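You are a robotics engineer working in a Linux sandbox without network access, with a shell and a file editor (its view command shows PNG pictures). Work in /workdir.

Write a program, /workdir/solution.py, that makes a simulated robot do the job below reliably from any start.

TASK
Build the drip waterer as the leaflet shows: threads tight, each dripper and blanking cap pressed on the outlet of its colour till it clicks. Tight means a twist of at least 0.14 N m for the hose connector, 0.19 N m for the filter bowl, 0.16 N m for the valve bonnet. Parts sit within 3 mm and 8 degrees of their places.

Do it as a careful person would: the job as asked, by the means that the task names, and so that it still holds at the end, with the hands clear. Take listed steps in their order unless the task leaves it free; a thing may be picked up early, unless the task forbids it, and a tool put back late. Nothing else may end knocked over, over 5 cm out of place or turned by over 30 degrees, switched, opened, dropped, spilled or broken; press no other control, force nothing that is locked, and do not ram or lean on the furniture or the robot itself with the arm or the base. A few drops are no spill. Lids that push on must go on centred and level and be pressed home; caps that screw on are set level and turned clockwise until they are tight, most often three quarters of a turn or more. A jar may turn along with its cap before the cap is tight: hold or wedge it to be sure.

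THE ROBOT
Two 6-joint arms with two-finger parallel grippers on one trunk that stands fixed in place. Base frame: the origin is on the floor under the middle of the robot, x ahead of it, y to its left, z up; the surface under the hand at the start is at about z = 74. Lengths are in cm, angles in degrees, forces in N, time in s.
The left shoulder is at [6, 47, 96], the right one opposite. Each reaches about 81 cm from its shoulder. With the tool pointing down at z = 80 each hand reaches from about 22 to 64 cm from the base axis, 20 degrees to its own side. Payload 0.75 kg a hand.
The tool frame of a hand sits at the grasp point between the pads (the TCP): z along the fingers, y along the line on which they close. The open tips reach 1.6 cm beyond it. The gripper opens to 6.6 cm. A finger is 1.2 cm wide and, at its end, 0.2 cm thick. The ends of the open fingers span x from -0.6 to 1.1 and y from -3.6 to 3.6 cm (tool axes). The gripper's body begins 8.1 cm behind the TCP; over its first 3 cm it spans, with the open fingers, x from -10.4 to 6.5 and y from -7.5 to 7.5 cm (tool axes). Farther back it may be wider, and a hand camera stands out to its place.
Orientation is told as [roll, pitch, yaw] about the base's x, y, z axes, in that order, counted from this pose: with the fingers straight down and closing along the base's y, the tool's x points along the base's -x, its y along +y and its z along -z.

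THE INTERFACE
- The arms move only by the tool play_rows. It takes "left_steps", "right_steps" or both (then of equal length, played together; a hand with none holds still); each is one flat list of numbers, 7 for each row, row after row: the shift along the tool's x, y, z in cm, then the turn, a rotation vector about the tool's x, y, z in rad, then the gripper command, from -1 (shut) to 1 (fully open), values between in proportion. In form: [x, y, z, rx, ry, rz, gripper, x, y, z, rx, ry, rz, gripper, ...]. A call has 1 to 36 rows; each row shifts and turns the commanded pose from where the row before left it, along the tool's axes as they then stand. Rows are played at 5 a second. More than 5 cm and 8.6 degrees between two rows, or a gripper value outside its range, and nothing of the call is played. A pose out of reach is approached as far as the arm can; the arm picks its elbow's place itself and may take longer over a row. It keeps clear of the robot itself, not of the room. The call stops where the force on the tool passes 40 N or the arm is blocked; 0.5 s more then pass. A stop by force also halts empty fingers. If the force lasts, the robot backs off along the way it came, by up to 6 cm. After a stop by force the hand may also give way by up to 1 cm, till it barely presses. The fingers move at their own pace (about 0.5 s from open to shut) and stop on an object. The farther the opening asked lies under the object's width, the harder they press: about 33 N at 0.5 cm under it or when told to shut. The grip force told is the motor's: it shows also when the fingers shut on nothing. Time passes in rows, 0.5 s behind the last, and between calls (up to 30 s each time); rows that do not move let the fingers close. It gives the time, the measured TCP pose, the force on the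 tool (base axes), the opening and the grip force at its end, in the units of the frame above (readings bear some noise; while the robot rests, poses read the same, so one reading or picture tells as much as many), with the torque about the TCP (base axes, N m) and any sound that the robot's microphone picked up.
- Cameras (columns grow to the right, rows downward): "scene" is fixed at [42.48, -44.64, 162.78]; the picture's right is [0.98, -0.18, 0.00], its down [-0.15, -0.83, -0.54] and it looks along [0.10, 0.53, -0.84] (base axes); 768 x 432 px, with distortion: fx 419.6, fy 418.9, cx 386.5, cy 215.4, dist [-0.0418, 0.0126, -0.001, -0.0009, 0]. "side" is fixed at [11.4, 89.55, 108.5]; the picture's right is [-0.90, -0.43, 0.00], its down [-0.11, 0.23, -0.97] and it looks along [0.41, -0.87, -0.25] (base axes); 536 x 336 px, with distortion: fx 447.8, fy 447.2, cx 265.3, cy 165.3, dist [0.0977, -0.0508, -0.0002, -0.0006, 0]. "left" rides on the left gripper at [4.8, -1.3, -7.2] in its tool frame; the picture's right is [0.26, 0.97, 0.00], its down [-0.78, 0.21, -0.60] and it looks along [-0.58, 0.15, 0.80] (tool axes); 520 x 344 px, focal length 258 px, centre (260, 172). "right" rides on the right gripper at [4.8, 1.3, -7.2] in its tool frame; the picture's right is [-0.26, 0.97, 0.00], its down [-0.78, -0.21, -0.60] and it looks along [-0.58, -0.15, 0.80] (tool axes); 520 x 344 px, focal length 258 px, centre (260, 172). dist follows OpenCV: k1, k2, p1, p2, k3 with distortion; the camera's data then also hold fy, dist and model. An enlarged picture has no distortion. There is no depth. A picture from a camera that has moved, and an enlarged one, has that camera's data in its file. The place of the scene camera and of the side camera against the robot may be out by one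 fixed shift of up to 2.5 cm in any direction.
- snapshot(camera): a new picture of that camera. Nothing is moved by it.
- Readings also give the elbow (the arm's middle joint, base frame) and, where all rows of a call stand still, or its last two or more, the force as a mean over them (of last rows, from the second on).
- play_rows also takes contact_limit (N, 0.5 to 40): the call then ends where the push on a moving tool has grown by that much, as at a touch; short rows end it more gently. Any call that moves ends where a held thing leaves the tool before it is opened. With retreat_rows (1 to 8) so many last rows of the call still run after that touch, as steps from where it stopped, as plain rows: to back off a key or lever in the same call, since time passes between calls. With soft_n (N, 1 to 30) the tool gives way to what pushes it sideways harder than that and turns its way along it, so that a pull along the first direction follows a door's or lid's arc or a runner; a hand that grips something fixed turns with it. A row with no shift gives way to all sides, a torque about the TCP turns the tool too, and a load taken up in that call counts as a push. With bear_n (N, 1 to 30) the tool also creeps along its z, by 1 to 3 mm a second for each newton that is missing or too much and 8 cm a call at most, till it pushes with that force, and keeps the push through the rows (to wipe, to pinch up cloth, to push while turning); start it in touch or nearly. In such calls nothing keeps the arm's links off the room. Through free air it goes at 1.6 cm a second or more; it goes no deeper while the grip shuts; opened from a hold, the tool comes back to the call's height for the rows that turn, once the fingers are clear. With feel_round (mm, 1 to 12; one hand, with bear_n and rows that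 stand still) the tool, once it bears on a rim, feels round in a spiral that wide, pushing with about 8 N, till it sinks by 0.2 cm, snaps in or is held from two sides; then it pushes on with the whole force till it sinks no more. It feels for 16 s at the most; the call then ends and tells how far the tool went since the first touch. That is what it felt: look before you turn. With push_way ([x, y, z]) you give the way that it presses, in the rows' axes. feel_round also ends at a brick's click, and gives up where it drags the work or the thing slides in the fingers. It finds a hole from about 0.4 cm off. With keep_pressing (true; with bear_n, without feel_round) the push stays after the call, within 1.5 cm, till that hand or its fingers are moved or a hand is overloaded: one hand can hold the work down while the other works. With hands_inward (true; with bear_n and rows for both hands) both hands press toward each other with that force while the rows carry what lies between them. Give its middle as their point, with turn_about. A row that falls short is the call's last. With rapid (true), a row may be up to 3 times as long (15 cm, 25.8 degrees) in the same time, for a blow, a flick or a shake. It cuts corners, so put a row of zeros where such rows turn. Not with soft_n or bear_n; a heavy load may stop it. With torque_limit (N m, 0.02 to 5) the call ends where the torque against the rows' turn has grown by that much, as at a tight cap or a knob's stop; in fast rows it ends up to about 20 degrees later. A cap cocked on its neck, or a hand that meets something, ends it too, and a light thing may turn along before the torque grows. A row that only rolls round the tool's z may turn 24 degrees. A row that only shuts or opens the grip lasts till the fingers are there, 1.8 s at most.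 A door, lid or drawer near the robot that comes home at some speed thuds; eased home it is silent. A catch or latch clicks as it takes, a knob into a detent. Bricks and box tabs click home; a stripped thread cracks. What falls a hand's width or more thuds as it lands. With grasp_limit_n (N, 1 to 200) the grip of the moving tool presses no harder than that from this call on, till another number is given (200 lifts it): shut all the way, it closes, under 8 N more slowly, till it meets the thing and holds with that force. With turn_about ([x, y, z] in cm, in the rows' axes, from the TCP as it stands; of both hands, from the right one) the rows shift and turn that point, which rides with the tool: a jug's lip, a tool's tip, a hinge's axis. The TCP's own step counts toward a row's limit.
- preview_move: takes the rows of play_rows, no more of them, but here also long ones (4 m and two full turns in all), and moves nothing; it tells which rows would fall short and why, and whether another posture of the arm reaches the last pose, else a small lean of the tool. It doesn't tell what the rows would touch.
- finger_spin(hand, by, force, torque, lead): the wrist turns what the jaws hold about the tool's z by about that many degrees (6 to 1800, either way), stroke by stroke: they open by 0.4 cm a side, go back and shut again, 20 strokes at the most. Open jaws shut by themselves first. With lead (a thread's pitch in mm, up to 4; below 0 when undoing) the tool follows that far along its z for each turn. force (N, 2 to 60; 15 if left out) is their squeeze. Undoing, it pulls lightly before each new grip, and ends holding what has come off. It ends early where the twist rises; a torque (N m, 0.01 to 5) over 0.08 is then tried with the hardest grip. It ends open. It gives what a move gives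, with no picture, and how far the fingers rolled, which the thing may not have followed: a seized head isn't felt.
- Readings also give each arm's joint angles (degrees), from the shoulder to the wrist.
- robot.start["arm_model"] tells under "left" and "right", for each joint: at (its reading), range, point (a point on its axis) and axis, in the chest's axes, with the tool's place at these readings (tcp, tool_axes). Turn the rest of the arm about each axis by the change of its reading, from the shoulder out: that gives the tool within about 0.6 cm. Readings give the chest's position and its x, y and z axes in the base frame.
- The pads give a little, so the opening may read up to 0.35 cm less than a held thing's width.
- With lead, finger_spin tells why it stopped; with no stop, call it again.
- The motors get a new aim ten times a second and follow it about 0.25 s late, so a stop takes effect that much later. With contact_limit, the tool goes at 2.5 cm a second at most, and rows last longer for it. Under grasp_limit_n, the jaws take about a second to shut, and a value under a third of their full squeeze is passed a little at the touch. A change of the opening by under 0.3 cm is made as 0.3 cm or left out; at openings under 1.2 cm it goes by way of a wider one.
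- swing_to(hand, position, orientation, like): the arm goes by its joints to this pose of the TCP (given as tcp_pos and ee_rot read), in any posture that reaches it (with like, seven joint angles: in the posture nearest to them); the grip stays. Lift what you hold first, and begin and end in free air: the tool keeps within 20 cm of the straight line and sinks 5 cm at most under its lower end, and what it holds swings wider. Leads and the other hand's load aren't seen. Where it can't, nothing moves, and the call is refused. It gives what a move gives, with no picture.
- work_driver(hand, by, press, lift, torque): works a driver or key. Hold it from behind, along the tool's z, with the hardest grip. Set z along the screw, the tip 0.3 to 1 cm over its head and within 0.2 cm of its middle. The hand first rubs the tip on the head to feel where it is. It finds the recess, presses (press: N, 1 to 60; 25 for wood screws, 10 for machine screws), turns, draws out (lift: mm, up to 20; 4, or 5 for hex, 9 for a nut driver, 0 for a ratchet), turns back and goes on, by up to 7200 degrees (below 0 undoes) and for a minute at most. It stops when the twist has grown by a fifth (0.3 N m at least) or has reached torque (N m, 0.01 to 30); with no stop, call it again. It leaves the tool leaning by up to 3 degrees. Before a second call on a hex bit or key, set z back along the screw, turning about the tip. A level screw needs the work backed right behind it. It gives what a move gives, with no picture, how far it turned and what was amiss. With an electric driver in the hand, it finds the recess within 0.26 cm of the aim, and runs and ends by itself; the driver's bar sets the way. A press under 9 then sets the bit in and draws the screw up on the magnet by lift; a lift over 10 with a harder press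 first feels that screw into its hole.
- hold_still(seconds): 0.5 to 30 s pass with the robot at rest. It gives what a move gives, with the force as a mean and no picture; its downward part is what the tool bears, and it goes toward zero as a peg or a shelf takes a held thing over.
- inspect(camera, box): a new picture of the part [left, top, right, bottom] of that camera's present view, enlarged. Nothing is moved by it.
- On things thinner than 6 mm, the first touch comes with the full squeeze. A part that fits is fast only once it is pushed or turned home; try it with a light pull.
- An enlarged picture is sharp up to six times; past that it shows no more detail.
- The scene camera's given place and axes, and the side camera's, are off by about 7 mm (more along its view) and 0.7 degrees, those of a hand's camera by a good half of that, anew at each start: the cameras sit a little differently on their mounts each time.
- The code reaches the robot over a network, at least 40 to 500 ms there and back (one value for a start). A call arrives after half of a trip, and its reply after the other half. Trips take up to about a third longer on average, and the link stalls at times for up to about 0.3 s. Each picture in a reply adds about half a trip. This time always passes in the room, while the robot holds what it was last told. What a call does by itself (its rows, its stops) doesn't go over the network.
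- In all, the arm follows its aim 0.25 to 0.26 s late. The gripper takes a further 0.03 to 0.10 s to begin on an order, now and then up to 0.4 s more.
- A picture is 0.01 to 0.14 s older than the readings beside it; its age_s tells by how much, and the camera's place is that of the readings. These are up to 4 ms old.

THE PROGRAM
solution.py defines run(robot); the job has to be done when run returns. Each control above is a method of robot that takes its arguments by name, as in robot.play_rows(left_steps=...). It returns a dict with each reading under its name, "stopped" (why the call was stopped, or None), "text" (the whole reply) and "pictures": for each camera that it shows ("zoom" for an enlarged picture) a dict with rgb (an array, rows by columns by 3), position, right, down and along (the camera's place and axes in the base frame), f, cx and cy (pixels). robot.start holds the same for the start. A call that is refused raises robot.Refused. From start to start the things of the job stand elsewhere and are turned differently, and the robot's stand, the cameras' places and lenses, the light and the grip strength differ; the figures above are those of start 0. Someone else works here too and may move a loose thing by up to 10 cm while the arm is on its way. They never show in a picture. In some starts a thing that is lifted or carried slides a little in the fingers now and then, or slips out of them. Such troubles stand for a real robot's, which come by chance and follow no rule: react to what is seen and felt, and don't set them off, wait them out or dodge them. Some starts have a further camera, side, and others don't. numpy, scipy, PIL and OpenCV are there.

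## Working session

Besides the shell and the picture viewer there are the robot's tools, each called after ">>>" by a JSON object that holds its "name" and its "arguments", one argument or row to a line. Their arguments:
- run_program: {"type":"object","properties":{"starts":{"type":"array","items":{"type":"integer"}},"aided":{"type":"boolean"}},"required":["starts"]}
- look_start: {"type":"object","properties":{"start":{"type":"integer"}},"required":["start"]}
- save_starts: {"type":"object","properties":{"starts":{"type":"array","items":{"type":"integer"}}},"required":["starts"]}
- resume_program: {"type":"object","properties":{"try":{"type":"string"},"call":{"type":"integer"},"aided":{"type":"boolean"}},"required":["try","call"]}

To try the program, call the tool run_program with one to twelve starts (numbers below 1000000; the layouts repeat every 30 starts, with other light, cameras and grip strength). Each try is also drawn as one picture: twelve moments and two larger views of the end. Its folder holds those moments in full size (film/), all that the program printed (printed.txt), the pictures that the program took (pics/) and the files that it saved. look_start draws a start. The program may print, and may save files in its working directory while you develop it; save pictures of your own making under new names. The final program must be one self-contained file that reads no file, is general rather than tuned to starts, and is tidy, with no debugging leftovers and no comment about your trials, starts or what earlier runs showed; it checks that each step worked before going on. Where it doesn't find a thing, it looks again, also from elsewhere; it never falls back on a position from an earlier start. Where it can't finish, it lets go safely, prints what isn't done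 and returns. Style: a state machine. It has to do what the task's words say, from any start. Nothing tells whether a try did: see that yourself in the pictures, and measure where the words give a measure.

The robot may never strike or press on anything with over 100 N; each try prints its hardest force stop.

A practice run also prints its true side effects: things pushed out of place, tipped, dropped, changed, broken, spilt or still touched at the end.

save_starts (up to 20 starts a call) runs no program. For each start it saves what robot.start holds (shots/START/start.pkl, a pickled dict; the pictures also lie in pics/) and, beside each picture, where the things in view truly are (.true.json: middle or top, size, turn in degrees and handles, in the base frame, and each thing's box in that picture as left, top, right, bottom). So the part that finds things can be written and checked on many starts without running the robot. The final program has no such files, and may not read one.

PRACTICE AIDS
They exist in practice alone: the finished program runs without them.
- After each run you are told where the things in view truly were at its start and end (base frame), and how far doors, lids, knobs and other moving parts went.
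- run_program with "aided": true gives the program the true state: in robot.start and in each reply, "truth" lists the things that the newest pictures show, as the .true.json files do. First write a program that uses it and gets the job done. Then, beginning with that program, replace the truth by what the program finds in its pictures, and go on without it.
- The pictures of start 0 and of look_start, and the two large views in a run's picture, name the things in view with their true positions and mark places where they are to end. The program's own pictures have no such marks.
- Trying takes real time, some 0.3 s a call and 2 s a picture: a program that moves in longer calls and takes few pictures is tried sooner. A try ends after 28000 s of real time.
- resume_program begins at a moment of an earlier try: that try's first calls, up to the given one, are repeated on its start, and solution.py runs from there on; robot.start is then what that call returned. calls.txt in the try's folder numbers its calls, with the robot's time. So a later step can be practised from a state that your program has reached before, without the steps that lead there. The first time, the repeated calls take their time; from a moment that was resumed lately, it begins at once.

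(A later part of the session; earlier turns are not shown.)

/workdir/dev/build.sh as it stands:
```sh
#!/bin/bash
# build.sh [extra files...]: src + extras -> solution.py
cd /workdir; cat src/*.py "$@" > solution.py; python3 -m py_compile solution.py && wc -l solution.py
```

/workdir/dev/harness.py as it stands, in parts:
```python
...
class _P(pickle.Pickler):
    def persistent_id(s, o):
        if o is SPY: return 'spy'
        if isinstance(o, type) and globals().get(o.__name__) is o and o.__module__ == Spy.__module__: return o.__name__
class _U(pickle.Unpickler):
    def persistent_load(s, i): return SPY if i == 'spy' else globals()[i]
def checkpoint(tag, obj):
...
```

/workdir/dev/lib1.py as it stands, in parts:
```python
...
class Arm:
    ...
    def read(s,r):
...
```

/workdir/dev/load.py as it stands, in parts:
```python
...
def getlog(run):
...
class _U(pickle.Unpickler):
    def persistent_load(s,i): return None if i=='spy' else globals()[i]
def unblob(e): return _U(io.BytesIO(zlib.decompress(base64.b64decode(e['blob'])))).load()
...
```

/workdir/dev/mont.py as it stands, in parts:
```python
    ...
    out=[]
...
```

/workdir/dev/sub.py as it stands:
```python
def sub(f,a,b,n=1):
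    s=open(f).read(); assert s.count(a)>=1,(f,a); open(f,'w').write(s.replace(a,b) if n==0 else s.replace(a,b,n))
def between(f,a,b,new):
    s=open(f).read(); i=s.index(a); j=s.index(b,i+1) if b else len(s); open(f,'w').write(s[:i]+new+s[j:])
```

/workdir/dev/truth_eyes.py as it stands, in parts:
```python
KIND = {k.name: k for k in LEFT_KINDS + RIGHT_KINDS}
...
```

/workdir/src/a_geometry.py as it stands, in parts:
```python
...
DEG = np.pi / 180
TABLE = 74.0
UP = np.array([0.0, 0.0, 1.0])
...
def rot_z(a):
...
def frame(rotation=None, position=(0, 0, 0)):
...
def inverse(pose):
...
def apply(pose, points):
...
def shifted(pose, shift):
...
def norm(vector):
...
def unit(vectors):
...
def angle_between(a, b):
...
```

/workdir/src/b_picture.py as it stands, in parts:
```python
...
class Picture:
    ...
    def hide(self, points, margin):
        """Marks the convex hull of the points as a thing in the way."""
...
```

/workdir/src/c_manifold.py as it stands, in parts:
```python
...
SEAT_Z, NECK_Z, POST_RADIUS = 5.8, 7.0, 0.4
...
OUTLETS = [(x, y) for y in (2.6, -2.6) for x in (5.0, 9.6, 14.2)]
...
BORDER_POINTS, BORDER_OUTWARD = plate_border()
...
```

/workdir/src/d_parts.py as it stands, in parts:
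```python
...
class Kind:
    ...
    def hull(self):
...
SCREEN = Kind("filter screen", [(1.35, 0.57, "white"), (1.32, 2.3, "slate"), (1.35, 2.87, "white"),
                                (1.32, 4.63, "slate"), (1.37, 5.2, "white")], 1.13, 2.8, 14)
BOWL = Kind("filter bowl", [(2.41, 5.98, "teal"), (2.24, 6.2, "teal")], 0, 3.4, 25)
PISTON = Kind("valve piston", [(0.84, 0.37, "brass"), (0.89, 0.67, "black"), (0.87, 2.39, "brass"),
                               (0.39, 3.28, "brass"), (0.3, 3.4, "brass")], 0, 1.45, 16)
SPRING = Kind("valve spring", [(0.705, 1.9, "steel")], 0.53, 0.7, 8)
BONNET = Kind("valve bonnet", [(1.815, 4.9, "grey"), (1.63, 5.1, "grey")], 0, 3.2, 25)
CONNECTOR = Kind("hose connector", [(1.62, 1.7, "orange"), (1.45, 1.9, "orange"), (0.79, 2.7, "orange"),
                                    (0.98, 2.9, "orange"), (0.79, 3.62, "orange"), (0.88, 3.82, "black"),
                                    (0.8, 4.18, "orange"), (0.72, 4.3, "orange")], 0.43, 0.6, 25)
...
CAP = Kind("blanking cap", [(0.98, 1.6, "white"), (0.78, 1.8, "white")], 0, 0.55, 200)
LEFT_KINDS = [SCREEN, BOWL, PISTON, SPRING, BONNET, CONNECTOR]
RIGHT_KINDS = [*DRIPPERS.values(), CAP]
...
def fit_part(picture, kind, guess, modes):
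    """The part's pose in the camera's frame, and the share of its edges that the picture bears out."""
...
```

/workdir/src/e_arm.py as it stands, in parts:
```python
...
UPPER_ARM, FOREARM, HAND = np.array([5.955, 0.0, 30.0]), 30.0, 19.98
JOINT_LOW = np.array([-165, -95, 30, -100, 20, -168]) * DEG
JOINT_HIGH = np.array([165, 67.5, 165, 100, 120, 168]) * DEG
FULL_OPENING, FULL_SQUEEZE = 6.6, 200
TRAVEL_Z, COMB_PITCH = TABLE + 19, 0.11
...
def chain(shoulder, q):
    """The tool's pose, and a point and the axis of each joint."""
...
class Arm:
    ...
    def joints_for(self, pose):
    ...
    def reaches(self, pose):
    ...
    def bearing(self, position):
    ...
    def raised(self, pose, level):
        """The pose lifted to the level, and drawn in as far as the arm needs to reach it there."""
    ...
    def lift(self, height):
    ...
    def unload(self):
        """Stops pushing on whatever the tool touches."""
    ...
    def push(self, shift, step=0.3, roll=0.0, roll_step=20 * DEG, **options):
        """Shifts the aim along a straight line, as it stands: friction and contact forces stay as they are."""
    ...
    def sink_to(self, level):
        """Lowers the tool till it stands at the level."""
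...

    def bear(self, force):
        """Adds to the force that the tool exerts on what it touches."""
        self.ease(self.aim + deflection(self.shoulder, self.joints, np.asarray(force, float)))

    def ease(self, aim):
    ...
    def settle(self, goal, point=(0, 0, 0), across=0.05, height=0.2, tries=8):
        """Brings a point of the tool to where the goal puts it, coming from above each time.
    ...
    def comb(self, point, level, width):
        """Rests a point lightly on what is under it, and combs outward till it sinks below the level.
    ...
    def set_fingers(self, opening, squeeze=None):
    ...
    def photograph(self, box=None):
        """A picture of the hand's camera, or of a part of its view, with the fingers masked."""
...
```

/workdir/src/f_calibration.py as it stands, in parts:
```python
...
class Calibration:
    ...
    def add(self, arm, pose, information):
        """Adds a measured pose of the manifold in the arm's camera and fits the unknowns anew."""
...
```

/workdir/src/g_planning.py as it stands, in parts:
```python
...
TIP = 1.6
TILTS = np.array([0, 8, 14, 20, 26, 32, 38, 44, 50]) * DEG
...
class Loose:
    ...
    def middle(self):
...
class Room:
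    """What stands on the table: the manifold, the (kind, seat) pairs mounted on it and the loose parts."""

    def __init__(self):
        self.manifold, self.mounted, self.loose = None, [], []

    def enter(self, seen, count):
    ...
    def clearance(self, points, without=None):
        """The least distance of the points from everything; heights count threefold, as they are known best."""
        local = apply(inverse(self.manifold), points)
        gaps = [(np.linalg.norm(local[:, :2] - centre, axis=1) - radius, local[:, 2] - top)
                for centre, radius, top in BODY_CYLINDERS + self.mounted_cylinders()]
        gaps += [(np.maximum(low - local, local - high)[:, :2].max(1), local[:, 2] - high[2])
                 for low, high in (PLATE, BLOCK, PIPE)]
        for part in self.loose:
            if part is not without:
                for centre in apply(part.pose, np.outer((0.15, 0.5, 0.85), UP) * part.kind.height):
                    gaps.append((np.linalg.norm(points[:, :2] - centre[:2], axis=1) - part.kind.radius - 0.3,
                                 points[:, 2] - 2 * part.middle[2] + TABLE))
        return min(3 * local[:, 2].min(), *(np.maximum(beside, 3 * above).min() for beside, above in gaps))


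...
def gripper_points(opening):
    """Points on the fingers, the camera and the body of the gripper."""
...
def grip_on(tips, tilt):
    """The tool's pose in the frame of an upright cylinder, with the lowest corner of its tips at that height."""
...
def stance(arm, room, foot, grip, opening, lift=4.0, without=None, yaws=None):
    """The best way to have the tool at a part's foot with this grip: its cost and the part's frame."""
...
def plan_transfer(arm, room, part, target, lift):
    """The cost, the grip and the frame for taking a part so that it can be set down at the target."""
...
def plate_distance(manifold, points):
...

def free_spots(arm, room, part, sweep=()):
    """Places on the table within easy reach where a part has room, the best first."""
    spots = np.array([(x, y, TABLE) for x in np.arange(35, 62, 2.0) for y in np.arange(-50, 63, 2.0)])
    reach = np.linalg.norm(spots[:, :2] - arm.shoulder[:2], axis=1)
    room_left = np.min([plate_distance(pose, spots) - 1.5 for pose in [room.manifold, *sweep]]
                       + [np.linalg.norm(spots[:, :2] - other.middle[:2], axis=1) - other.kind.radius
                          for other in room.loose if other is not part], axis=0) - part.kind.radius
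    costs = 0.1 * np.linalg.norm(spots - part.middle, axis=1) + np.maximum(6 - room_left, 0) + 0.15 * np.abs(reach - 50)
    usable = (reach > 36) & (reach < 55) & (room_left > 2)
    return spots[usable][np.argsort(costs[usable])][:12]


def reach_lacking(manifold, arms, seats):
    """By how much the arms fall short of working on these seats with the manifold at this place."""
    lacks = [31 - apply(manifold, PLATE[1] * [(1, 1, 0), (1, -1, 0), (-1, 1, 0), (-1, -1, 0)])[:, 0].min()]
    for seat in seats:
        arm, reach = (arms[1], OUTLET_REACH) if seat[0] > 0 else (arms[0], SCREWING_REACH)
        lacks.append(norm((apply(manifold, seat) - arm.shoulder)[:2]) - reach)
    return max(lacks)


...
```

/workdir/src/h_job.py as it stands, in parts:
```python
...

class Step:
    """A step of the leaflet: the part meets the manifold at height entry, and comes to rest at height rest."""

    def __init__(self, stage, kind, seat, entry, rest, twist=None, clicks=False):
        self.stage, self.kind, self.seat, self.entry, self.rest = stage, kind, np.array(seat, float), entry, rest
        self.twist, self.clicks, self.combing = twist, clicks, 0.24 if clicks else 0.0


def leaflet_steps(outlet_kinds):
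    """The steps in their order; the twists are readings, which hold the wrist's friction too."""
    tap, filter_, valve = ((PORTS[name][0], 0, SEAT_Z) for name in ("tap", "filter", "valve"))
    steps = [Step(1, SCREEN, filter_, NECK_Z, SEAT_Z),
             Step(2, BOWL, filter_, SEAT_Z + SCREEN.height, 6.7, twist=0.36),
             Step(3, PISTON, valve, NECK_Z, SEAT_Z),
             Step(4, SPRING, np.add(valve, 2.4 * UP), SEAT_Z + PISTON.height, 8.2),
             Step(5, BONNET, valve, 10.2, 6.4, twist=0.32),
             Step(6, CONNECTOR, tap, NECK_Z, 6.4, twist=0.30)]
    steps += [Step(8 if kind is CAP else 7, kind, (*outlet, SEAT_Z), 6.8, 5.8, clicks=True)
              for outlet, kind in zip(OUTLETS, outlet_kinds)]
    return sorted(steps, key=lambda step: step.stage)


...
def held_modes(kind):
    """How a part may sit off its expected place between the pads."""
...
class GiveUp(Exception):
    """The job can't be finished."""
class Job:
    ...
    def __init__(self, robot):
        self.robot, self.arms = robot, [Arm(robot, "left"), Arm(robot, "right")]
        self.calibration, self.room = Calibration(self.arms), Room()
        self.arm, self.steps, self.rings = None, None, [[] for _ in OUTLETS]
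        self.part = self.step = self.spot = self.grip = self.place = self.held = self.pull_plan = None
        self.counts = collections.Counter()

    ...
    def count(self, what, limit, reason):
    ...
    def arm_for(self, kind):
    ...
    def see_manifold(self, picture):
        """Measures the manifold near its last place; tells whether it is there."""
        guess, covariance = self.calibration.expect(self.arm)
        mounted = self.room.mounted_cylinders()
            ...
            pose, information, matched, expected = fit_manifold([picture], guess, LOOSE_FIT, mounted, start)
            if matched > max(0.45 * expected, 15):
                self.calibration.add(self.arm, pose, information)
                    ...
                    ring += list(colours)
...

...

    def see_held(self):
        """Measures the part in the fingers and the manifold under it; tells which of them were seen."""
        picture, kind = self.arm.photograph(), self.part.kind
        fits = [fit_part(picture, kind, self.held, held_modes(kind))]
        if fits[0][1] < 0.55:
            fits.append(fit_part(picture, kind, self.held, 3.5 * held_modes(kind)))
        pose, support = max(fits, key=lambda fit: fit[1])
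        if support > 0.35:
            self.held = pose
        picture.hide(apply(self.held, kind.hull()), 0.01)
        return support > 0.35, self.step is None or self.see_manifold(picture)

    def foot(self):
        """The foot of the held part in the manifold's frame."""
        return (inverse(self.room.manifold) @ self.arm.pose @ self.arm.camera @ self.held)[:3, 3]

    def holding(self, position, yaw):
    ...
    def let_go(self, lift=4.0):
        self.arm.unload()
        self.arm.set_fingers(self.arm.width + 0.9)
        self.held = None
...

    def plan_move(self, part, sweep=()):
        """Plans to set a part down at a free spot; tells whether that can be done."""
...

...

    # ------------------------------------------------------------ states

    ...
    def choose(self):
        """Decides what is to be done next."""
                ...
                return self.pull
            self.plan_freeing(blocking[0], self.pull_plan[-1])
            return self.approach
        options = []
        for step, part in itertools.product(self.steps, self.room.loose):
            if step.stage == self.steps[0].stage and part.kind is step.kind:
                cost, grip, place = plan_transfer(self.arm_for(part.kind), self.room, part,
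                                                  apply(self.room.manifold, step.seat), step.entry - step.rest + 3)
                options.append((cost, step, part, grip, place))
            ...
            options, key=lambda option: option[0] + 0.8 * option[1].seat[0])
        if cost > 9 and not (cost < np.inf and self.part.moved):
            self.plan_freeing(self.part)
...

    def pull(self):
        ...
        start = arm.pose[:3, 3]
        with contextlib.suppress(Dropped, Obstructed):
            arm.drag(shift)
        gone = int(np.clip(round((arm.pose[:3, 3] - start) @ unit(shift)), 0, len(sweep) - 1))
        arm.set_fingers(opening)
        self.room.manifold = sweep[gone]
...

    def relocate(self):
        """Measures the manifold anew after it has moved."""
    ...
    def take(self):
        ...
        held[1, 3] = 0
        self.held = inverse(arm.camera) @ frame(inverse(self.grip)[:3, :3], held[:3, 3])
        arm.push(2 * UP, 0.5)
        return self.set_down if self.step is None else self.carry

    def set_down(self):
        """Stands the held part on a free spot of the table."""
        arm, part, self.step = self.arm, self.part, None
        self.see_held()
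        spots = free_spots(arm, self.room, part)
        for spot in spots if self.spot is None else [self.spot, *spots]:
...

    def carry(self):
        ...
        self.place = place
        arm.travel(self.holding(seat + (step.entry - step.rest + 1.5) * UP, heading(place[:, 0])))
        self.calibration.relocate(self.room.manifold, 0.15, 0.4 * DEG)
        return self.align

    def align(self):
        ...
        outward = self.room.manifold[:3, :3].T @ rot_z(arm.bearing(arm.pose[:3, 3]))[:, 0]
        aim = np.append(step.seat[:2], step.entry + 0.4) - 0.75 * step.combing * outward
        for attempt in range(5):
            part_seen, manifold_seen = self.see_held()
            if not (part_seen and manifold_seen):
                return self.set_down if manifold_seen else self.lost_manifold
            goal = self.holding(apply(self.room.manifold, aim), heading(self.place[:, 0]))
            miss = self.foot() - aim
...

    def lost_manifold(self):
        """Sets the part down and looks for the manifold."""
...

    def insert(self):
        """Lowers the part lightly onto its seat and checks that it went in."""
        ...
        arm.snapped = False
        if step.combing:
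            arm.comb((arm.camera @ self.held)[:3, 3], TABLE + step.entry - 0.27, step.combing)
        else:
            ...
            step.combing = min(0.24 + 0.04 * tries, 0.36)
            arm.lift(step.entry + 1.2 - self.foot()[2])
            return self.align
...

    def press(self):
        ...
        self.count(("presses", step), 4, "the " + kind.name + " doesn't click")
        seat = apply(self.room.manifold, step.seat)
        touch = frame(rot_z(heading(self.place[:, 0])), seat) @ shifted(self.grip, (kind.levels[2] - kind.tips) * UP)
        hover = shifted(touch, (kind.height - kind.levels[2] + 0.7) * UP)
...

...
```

```bash
cd /workdir && python3 - <<'E'
exec(open('dev/sub.py').read())
A='src/e_arm.py';J='src/h_job.py';G='src/g_planning.py';D='src/d_parts.py'
sub(D,'[(0.84, 0.37, "brass"), (0.89, 0.67, "black"), (0.87, 2.39, "brass"),','[(0.83, 0.37, "brass"), (0.88, 0.67, "black"), (0.86, 2.39, "brass"),')
sub(D,'[(0.705, 1.9, "steel")]','[(0.68, 1.9, "steel")]')
sub(A,'[-165, -95, 30, -100, 20, -168]','[-165, -95, 30, -100, 12, -168]')
sub(A,'[165, 67.5, 165,','[165, 69.3, 165,')
sub(A,'''    def bear(self, force):''','''    def feel_down(self, level):
        """Lowers the tool in small steps to the level, or till it rests lightly on something."""
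        aimed = self.pose[2, 3]
        while level + 0.05 < self.pose[2, 3] < aimed + 0.3:
            aimed -= 0.17
            self.push(-0.17 * UP)

    def press_home(self, point):
        """Presses down ever harder till there is a click, and keeps the point from straying."""
        start = apply(self.pose, point)
        for _ in range(16):
            if not self.snapped:
                astray = (apply(self.pose, point) - start) * (1, 1, 0)
                self.bear(-unit(astray) * min(30 * norm(astray), 4) - (4.5 if self.force[2] < 29 else 0) * UP)
        if not self.snapped:
            self.bear(-14 * UP)

    def bear(self, force):''')
sub(A,'''    def feel_down(self, level):''','''    def nudge(self, point, shift):
        """Shifts a point of the tool sideways by the wrist, which has the least friction."""
        for _ in range(1):
            self.ease(self.aim + self.wrist_rates(point) @ shift)

    def wrist_rates(self, point):
        """The changes of the shoulder's and the wrist's aims that shift a point along the base's axes."""
        pose, pivots, axes = chain(self.base, self.joints + self.offsets)
        used = np.eye(6)[[1, 3, 4]]
        return used.T @ np.linalg.inv((used @ np.cross(axes, apply(pose, point) - pivots)).T)

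    def feel_down(self, level):''') if 0 else None

between(J,'        with contextlib.suppress(Dropped, Obstructed):\n            arm.sink_to(touch','        arm.unload()\n        arm.lift(hover','''        with contextlib.suppress(Dropped, Obstructed):
            arm.feel_down(touch[2, 3] - 0.15)
            arm.press_home(corner)
''')
between(J,'        seat = apply(self.room.manifold, step.seat)\n        touch','        with contextlib','''        axes = self.place[:3, :3] @ self.grip[:3, :3]
        corner = np.array([0.45 if angle_between(axes[:, 2], -UP) > 4 * DEG else 0.0, 0.0, TIP])
        touch = frame(axes, apply(self.room.manifold, step.seat) + (kind.levels[2] + 0.1) * UP - axes @ corner)
        hover = shifted(touch, (kind.height - kind.levels[2] + 0.7) * UP)
        arm.set_fingers(0.9 if kind is CAP else 1.2, 10)
        arm.settle(hover, corner, across=0.07, tries=6)
        arm.sink_to(touch[2, 3] + 0.3)
''')
between(J,'        if step.combing:\n            arm.comb','        self.see_held()\n        if self.foot()[2] > step.rest + 0.35','''        floor = arm.pose[2, 3] - self.foot()[2]
        if step.clear > step.entry:
            arm.sink_to(floor + step.entry + 0.35)
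        inside = max(step.entry - 0.27, step.rest + 0.15)
        if step.combing:
            arm.comb((arm.camera @ self.held)[:3, 3], TABLE + inside, step.combing)
        else:
            arm.feel_down(floor + max(step.entry - 0.6, step.rest - 0.1))
        if self.foot()[2] < inside:
            arm.sink_to(floor + step.rest)
''')
sub(J,"arm.lift(step.entry + 1.2 - self.foot()[2])","arm.lift(step.clear + 1.2 - self.foot()[2])")
sub(J,"step.entry + 0.4) - 0.75","step.clear + 0.4) - 0.75")
sub(J,"step.entry - step.rest + 3","step.clear - step.rest + 3",0)
sub(J,"(step.entry - step.rest + 1.5)","(step.clear - step.rest + 1.5)")
between(J,'class Step:','def leaflet_steps','''class Step:
    """A step of the leaflet.

    The part's foot is free above the height clear, meets its seat at entry, and stops at rest."""

    def __init__(self, stage, kind, seat, clear, entry, rest, twist=None):
        self.stage, self.kind, self.seat, self.twist = stage, kind, np.array(seat, float), twist
        self.clear, self.entry, self.rest = clear, entry, rest
        self.clicks = kind in RIGHT_KINDS
        self.combing = 0.24 if self.clicks else 0.0


''')
between(J,'    steps = [Step(1','    return sorted(steps','''    steps = [Step(1, SCREEN, filter_, NECK_Z, NECK_Z, SEAT_Z),
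             Step(2, BOWL, filter_, 11.0, NECK_Z, 6.7, twist=0.36),
             Step(3, PISTON, valve, NECK_Z, NECK_Z, SEAT_Z),
             Step(4, SPRING, np.add(valve, 2.4 * UP), 9.2, 9.2, 8.2),
             Step(5, BONNET, valve, 10.2, NECK_Z, 6.4, twist=0.32),
             Step(6, CONNECTOR, tap, NECK_Z, NECK_Z, 6.4, twist=0.30)]
    steps += [Step(8 if kind is CAP else 7, kind, (*outlet, SEAT_Z), 6.8, 6.8, 5.8)
              for outlet, kind in zip(OUTLETS, outlet_kinds)]
''')
# held fit anchored at the grip
between(J,'    def see_held(self):','    def foot(self):','''    def see_held(self):
        """Measures the part in the fingers, and the manifold under it; tells whether the part is there."""
        picture, kind = self.arm.photograph(), self.part.kind
        pose, support = fit_part(picture, kind, self.grasped, held_modes(kind))
        if support < 0.68:
            slid, better = fit_part(picture, kind, self.held, 4 * held_modes(kind))
            if better > max(support + 0.08, 0.45):
                self.grasped, pose, support = slid, slid, better
        if support > 0.45:
            self.held = pose
        picture.hide(apply(self.held, kind.hull()), 0.01)
        if self.step is not None and self.see_manifold(picture):
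            self.sighted = True
        return support > 0.45

''')
sub(J,"self.held = inverse(arm.camera) @ frame(inverse(self.grip)[:3, :3], held[:3, 3])\n        arm.push(2 * UP, 0.5)","self.held = self.grasped = inverse(arm.camera) @ frame(inverse(self.grip)[:3, :3], held[:3, 3])\n        arm.lift(2.5)")
sub(J,"self.place = self.held = self.pull_plan = None\n        self.counts = collections.Counter()","self.place = self.held = self.grasped = self.pull_plan = None\n        self.counts, self.sighted = collections.Counter(), False")
sub(J,"""        self.calibration.relocate(self.room.manifold, 0.15, 0.4 * DEG)
""","""        self.calibration.relocate(self.room.manifold, 0.15, 0.4 * DEG)
        self.sighted = False
""")
sub(J,"""            part_seen, manifold_seen = self.see_held()
            if not (part_seen and manifold_seen):
                return self.set_down if manifold_seen else self.lost_manifold
""","""            if not self.see_held():
                return self.set_down
            if not self.sighted:
                return self.look_wider
""")
between(J,'    def lost_manifold','    def insert','''    def look_wider(self):
        """Looks for the manifold from higher up; where it has gone, sets the part down and searches."""
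        self.count("lost", 8, "the manifold can't be seen")
        for _ in range(2):
            self.arm.lift(4.5)
            self.see_held()
            if self.sighted:
                return self.align
        self.set_down()
        return self.relocate

''')
sub(J,"if matched > max(0.45 * expected, 15):","if matched > (max(0.42 * expected, 25) if search else max(0.3 * expected, 10)):")
sub('dev/trace.py','lost_manifold','look_wider')
# planner: freeing
between(G,'def free_spots','    costs = 0.1','''def free_spots(arm, room, part, shunned=()):
    """Places on the table within easy reach where a part has room, away from the shunned points; the best first."""
    spots = np.array([(x, y, TABLE) for x in np.arange(35, 62, 2.0) for y in np.arange(-50, 63, 2.0)])
    reach = np.linalg.norm(spots[:, :2] - arm.shoulder[:2], axis=1)
    room_left = np.min([plate_distance(room.manifold, spots) - 1.5]
                       + [np.linalg.norm(spots[:, :2] - point[:2], axis=1) - 1.5 for point in shunned]
                       + [np.linalg.norm(spots[:, :2] - other.middle[:2], axis=1) - other.kind.radius
                          for other in room.loose if other is not part], axis=0) - part.kind.radius
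''')
between(J,'    def plan_move','    # ------------------------------------------------------------ states','''    def plan_move(self, part, shunned, room):
        """Plans to set a part down at a free spot; tells whether that can be done."""
        arm = self.arm_for(part.kind)
        for spot in free_spots(arm, room, part, shunned):
            cost, grip, place = plan_transfer(arm, room, part, spot, 4.0)
            if grip is not None:
                self.part, self.step, self.spot, self.grip, self.place = part, None, spot, grip, place
                return True
        return False

    def plan_freeing(self, part, shunned=()):
        """Plans to move a part, or else a neighbour that keeps the fingers from it."""
        self.count("moves", 25, "there is no room to take the " + part.kind.name)
        if self.plan_move(part, shunned, self.room):
            return
        if self.plan_move(part, shunned, self.room.only(part)):
            points = apply(self.place @ self.grip, gripper_points(round(2 * part.kind.radius + 1.4, 1)))
            shunned = [*shunned, *points[points[:, 2] < TABLE + 8]]
            for other in self.room.loose:
                if other is not part and self.room.only(other).clearance(points) < self.room.only().clearance(points):
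                    if self.plan_move(other, shunned, self.room):
                        return
        raise GiveUp("there is no room to take the " + part.kind.name)

''')
sub(J,"self.plan_freeing(blocking[0], self.pull_plan[-1])","self.plan_freeing(blocking[0], np.vstack([apply(pose, BORDER_POINTS[::2]) for pose in self.pull_plan[-1]]))")
sub(G,'''    def __init__(self):
        self.manifold, self.mounted, self.loose = None, [], []
''','''    def __init__(self, manifold=None, mounted=(), loose=()):
        self.manifold, self.mounted, self.loose = manifold, list(mounted), list(loose)

    def only(self, *parts):
        """The same room with no other loose parts than these."""
        return Room(self.manifold, self.mounted, parts)
''')
sub(G,"return min(3 * local[:, 2].min(), *(","return min(3 * local[:, 2].min() + 0.5, *(")
E
python3 - <<'E'
exec(open('/workdir/dev/load.py').read())
log=getlog('024_start7')
e=[e for e in log if e['kind']=='check' and e['n']==808][0];job,_=unblob(e);t=time.time();job.choose();print(job.part.kind.name,job.step,job.spot,angle_between(job.grip[:3,2],-UP)/DEG,job.arm.joints_for(job.place@job.grip)/DEG,time.time()-t)
E
```

```text
Traceback (most recent call last):
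  File "<stdin>", line 3, in <module>
  File "/workdir/src/h_job.py", line 256, in choose
    apply(self.room.manifold, step.seat), step.clear - step.rest + 3)
                                          ^^^^^^^^^^
AttributeError: 'Step' object has no attribute 'clear'
```

```bash
cd /workdir && python3 - <<'E'
exec(open('dev/sub.py').read())
J='src/h_job.py'
between(J,'            for other in self.room.loose:\n                if other is not part and self.room.only','        raise GiveUp("there is no room to take','''            gaps = {other: self.room.only(other).clearance(points) for other in self.room.loose if other is not part}
            if any(self.plan_move(other, shunned, self.room) for other in sorted(gaps, key=gaps.get) if gaps[other] < 1.3):
                return
''')
exec(open('/workdir/dev/load.py').read())
log=getlog('024_start7')
e=[e for e in log if e['kind']=='check' and e['n']==808][0];job,_=unblob(e)
for s in job.steps: s.clear=s.entry
t=time.time();job.choose();print(job.part.kind.name,job.step,job.spot,angle_between(job.grip[:3,2],-UP)/DEG,job.arm.joints_for(job.place@job.grip)/DEG,time.time()-t)
E
dev/build.sh dev/harness.py dev/truth_eyes.py dev/trace.py
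```

```text
1869 solution.py
Traceback (most recent call last):
  File "<stdin>", line 11, in <module>
  File "/workdir/src/h_job.py", line 260, in choose
    self.plan_freeing(self.part)
    ~~~~~~~~~~~~~~~~~^^^^^^^^^^^
  File "/workdir/src/h_job.py", line 204, in plan_freeing
    raise GiveUp("there is no room to take the " + part.kind.name)
GiveUp: there is no room to take the blue dripper
```

```bash
cd /workdir && python3 - <<'E'
exec(open('/workdir/dev/load.py').read())
log=getlog('024_start7')
e=[e for e in log if e['kind']=='check' and e['n']==808][0];job,_=unblob(e);room=job.room;arm=job.arms[1]
part=[p for p in room.loose if 'blue' in p.kind.name][0];print(arm.offsets/DEG,arm.base)
for tilt in (38,44,47,50,53):
    g=grip_on(.65,tilt*DEG);pose=frame(rot_z(arm.bearing(part.middle)),part.pose[:3,3])@g
    print(tilt,arm.joints_for(pose)/DEG,arm.joints_for(shifted(pose,5*UP))/DEG,arm.joints_for(arm.raised(pose,TRAVEL_Z))/DEG,room.clearance(apply(pose,gripper_points(3.8)),part))
E
```

```text
[-0.8  -0.   -0.41  3.72 -1.29  0.04] [  6.18 -47.15  95.87]
38 [25.97 72.55 31.79 -3.92 39.36  0.28] [25.97 67.13 33.03 -3.9  43.54  0.26] [25.97 56.48 31.49 -3.88 55.72  0.21] 2.3576507787011565
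44 [25.97 67.9  44.25 -4.07 25.54  0.43] [25.97 62.17 45.87 -4.02 29.66  0.38] [25.97 54.67 37.63 -3.93 45.4   0.26] 2.345801244431172
47 [25.98 66.66 48.49 -4.21 19.55  0.57] [25.98 60.75 50.35 -4.13 23.6   0.48] [25.98 51.99 44.21 -3.97 38.5   0.31] 2.340296944757114
50 [25.98 65.84 51.98 -4.47 13.88  0.83] [25.98 59.76 54.09 -4.29 17.85  0.65] [25.98 50.03 49.45 -4.04 32.21  0.37] 2.3350933335321713
53 [25.98 65.37 54.87 -5.11  8.46  1.47] [25.98 59.1  57.25 -4.62 12.34  0.98] [25.98 48.56 53.84 -4.13 26.3   0.46] 2.330204673492915
```

```bash
cd /workdir && python3 - <<'E'
exec(open('dev/sub.py').read())
J='src/h_job.py';G='src/g_planning.py'
between(G,'    costs = 0.1 * np','def reach_lacking','''    handy = max(50.0, norm((part.middle - arm.shoulder)[:2]) - 9)
    costs = 0.1 * np.linalg.norm(spots - part.middle, axis=1) + np.maximum(6 - room_left, 0) + 0.3 * np.abs(reach - handy)
    usable = (reach > 36) & (reach < handy + 5) & (room_left > 2)
    return spots[usable][np.argsort(costs[usable])][:20]


''')
sub(G,'np.arange(35, 62, 2.0)','np.arange(35, 68, 2.0)')
between(J,'    def plan_freeing','    # ------------------------------------------------------------ states','''    def plan_freeing(self, part, shunned=()):
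        """Plans to move a part, or else a neighbour that keeps the fingers from it; tells whether that can be done."""
        self.count("moves", 25, "there is no room to take the " + part.kind.name)
        plan = self.plan_move(part, shunned, self.room)
        alone = plan or self.plan_move(part, shunned, self.room.only(part))
        if alone and not plan:
            points = apply(alone[3] @ alone[2], gripper_points(round(2 * part.kind.radius + 1.4, 1)))
            shunned = [*shunned, *points[points[:, 2] < TABLE + 8]]
            gaps = {other: self.room.only(other).clearance(points) for other in self.room.loose if other is not part}
            for other in sorted(gaps, key=gaps.get):
                if gaps[other] < 1.3 and not plan:
                    plan = self.plan_move(other, shunned, self.room)
        if plan:
            self.step, (self.part, self.spot, self.grip, self.place) = None, plan
        return bool(plan)

''')
between(J,'    def plan_move','    def plan_freeing','''    def plan_move(self, part, shunned, room):
        """The part, a free spot for it, and the grip and frame for taking it there; None where there is none."""
        arm = self.arm_for(part.kind)
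        for spot in free_spots(arm, room, part, shunned):
            cost, grip, place = plan_transfer(arm, room, part, spot, 4.0)
            if grip is not None:
                return part, spot, grip, place
        return None

''')
between(J,'            self.plan_freeing(blocking[0]','        options = []','''            swept = np.vstack([apply(pose, BORDER_POINTS[::2]) for pose in self.pull_plan[-1]])
            return self.approach if any(self.plan_freeing(part, swept) for part in blocking) else self.pull
''')
between(J,'        if cost > 9 and not','        return self.approach\n\n    def pull','''        if cost == np.inf or (cost > 9 and not self.part.moved):
            if not self.plan_freeing(self.part) and cost == np.inf:
                raise GiveUp("there is no room to take the " + self.part.kind.name)
''')
exec(open('/workdir/dev/load.py').read())
log=getlog('024_start7')
e=[e for e in log if e['kind']=='check' and e['n']==808][0];job,_=unblob(e)
for s in job.steps: s.clear=s.entry
t=time.time();job.choose();print(job.part.kind.name,job.step,job.spot,angle_between(job.grip[:3,2],-UP)/DEG,job.arm.joints_for(job.place@job.grip)/DEG,time.time()-t)
E
dev/build.sh dev/harness.py dev/truth_eyes.py dev/trace.py
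```

```text
1873 solution.py
Traceback (most recent call last):
  File "<stdin>", line 49, in <module>
  File "/workdir/src/h_job.py", line 263, in choose
    raise GiveUp("there is no room to take the " + self.part.kind.name)
GiveUp: there is no room to take the blue dripper
```

```bash
cd /workdir && python3 - <<'E'
exec(open('/workdir/dev/load.py').read())
log=getlog('024_start7')
e=[e for e in log if e['kind']=='check' and e['n']==808][0];job,_=unblob(e);room=job.room;arm=job.arms[1]
part=[p for p in room.loose if 'blue' in p.kind.name][0]
print(JOINT_LOW/DEG,JOINT_HIGH/DEG,TILTS/DEG)
for tilt in (44,50):
    g=grip_on(.65,tilt*DEG);print(stance(arm,room,part.pose[:3,3],g,3.8,5,part)[0]);pose=frame(rot_z(arm.bearing(part.middle)),part.pose[:3,3])@g
    print(arm.reaches(arm.raised(pose,TRAVEL_Z)))
    for s in free_spots(arm,room,part)[:3]: print(s,stance(arm,room,s,g,3.1,4,part)[0])
E
sed -n '/^def stance/,/return best/p' src/g_planning.py | grep -n "spare\|yaws"
```

```text
[-165.  -95.   30. -100.   12. -168.] [165.   69.3 165.  100.  120.  168. ] [ 0.  8. 14. 20. 26. 32. 38. 44. 50.]
2.3505177339631484
True
[ 63. -18.  74.] 0.9403299195499157
[ 65. -22.  74.] 0.9327298882536363
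[ 65. -24.  74.] 0.9938429735886194
2.1139418848676876
True
[ 63. -18.  74.] 1.506972436795306
[ 65. -22.  74.] 1.3722450443685534
[ 65. -24.  74.] 1.378336242073716
1:def stance(arm, room, foot, grip, opening, lift=4.0, without=None, yaws=None):
4:    for yaw in bearing + np.arange(-150, 151, 10) * DEG if yaws is None else yaws:
8:        spare = min(np.min(joints - JOINT_LOW), np.min(JOINT_HIGH - joints))
9:        cost = abs(wrap(yaw - bearing)) + 3 * max(0.0, 1 - spare / (10 * DEG)) ** 2 + 0.5 * abs(joints[0][3])
10:        if spare < 0 or cost > best[0] or not arm.reaches(arm.raised(pose, TRAVEL_Z)):
```

```bash
cd /workdir && python3 - <<'E'
exec(open('dev/sub.py').read())
sub('dev/harness.py',"        if o is SPY: return 'spy'\n","        if o is SPY: return 'spy'\n        if isinstance(o, Kind): return 'kind:' + o.name\n")
sub('dev/harness.py',"return SPY if i == 'spy' else globals()[i]","return SPY if i == 'spy' else [k for k in LEFT_KINDS + RIGHT_KINDS if k.name == i[5:]][0] if i.startswith('kind:') else globals()[i]")
sub('dev/load.py',"return None if i=='spy' else globals()[i]","return None if i=='spy' else KIND[i[5:]] if i.startswith('kind:') else globals()[i]")
exec(open('/workdir/dev/load.py').read())
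log=getlog('024_start7')
e=[e for e in log if e['kind']=='check' and e['n']==808][0];job,_=unblob(e)
for s in job.steps: s.clear=s.entry
for s in job.steps+job.room.loose: s.kind=KIND[s.kind.name]
t=time.time();job.choose();print(job.part.kind.name,job.step,job.spot,angle_between(job.grip[:3,2],-UP)/DEG,job.arm.joints_for(job.place@job.grip)/DEG,time.time()-t)
E
dev/build.sh dev/harness.py dev/truth_eyes.py dev/trace.py
```

```text
blue dripper <__main__.Step object at 0x7f86c38f2660> None 44.0 [25.97 67.9  44.25 -4.07 25.54  0.43] 0.06632852554321289
1874 solution.py
```

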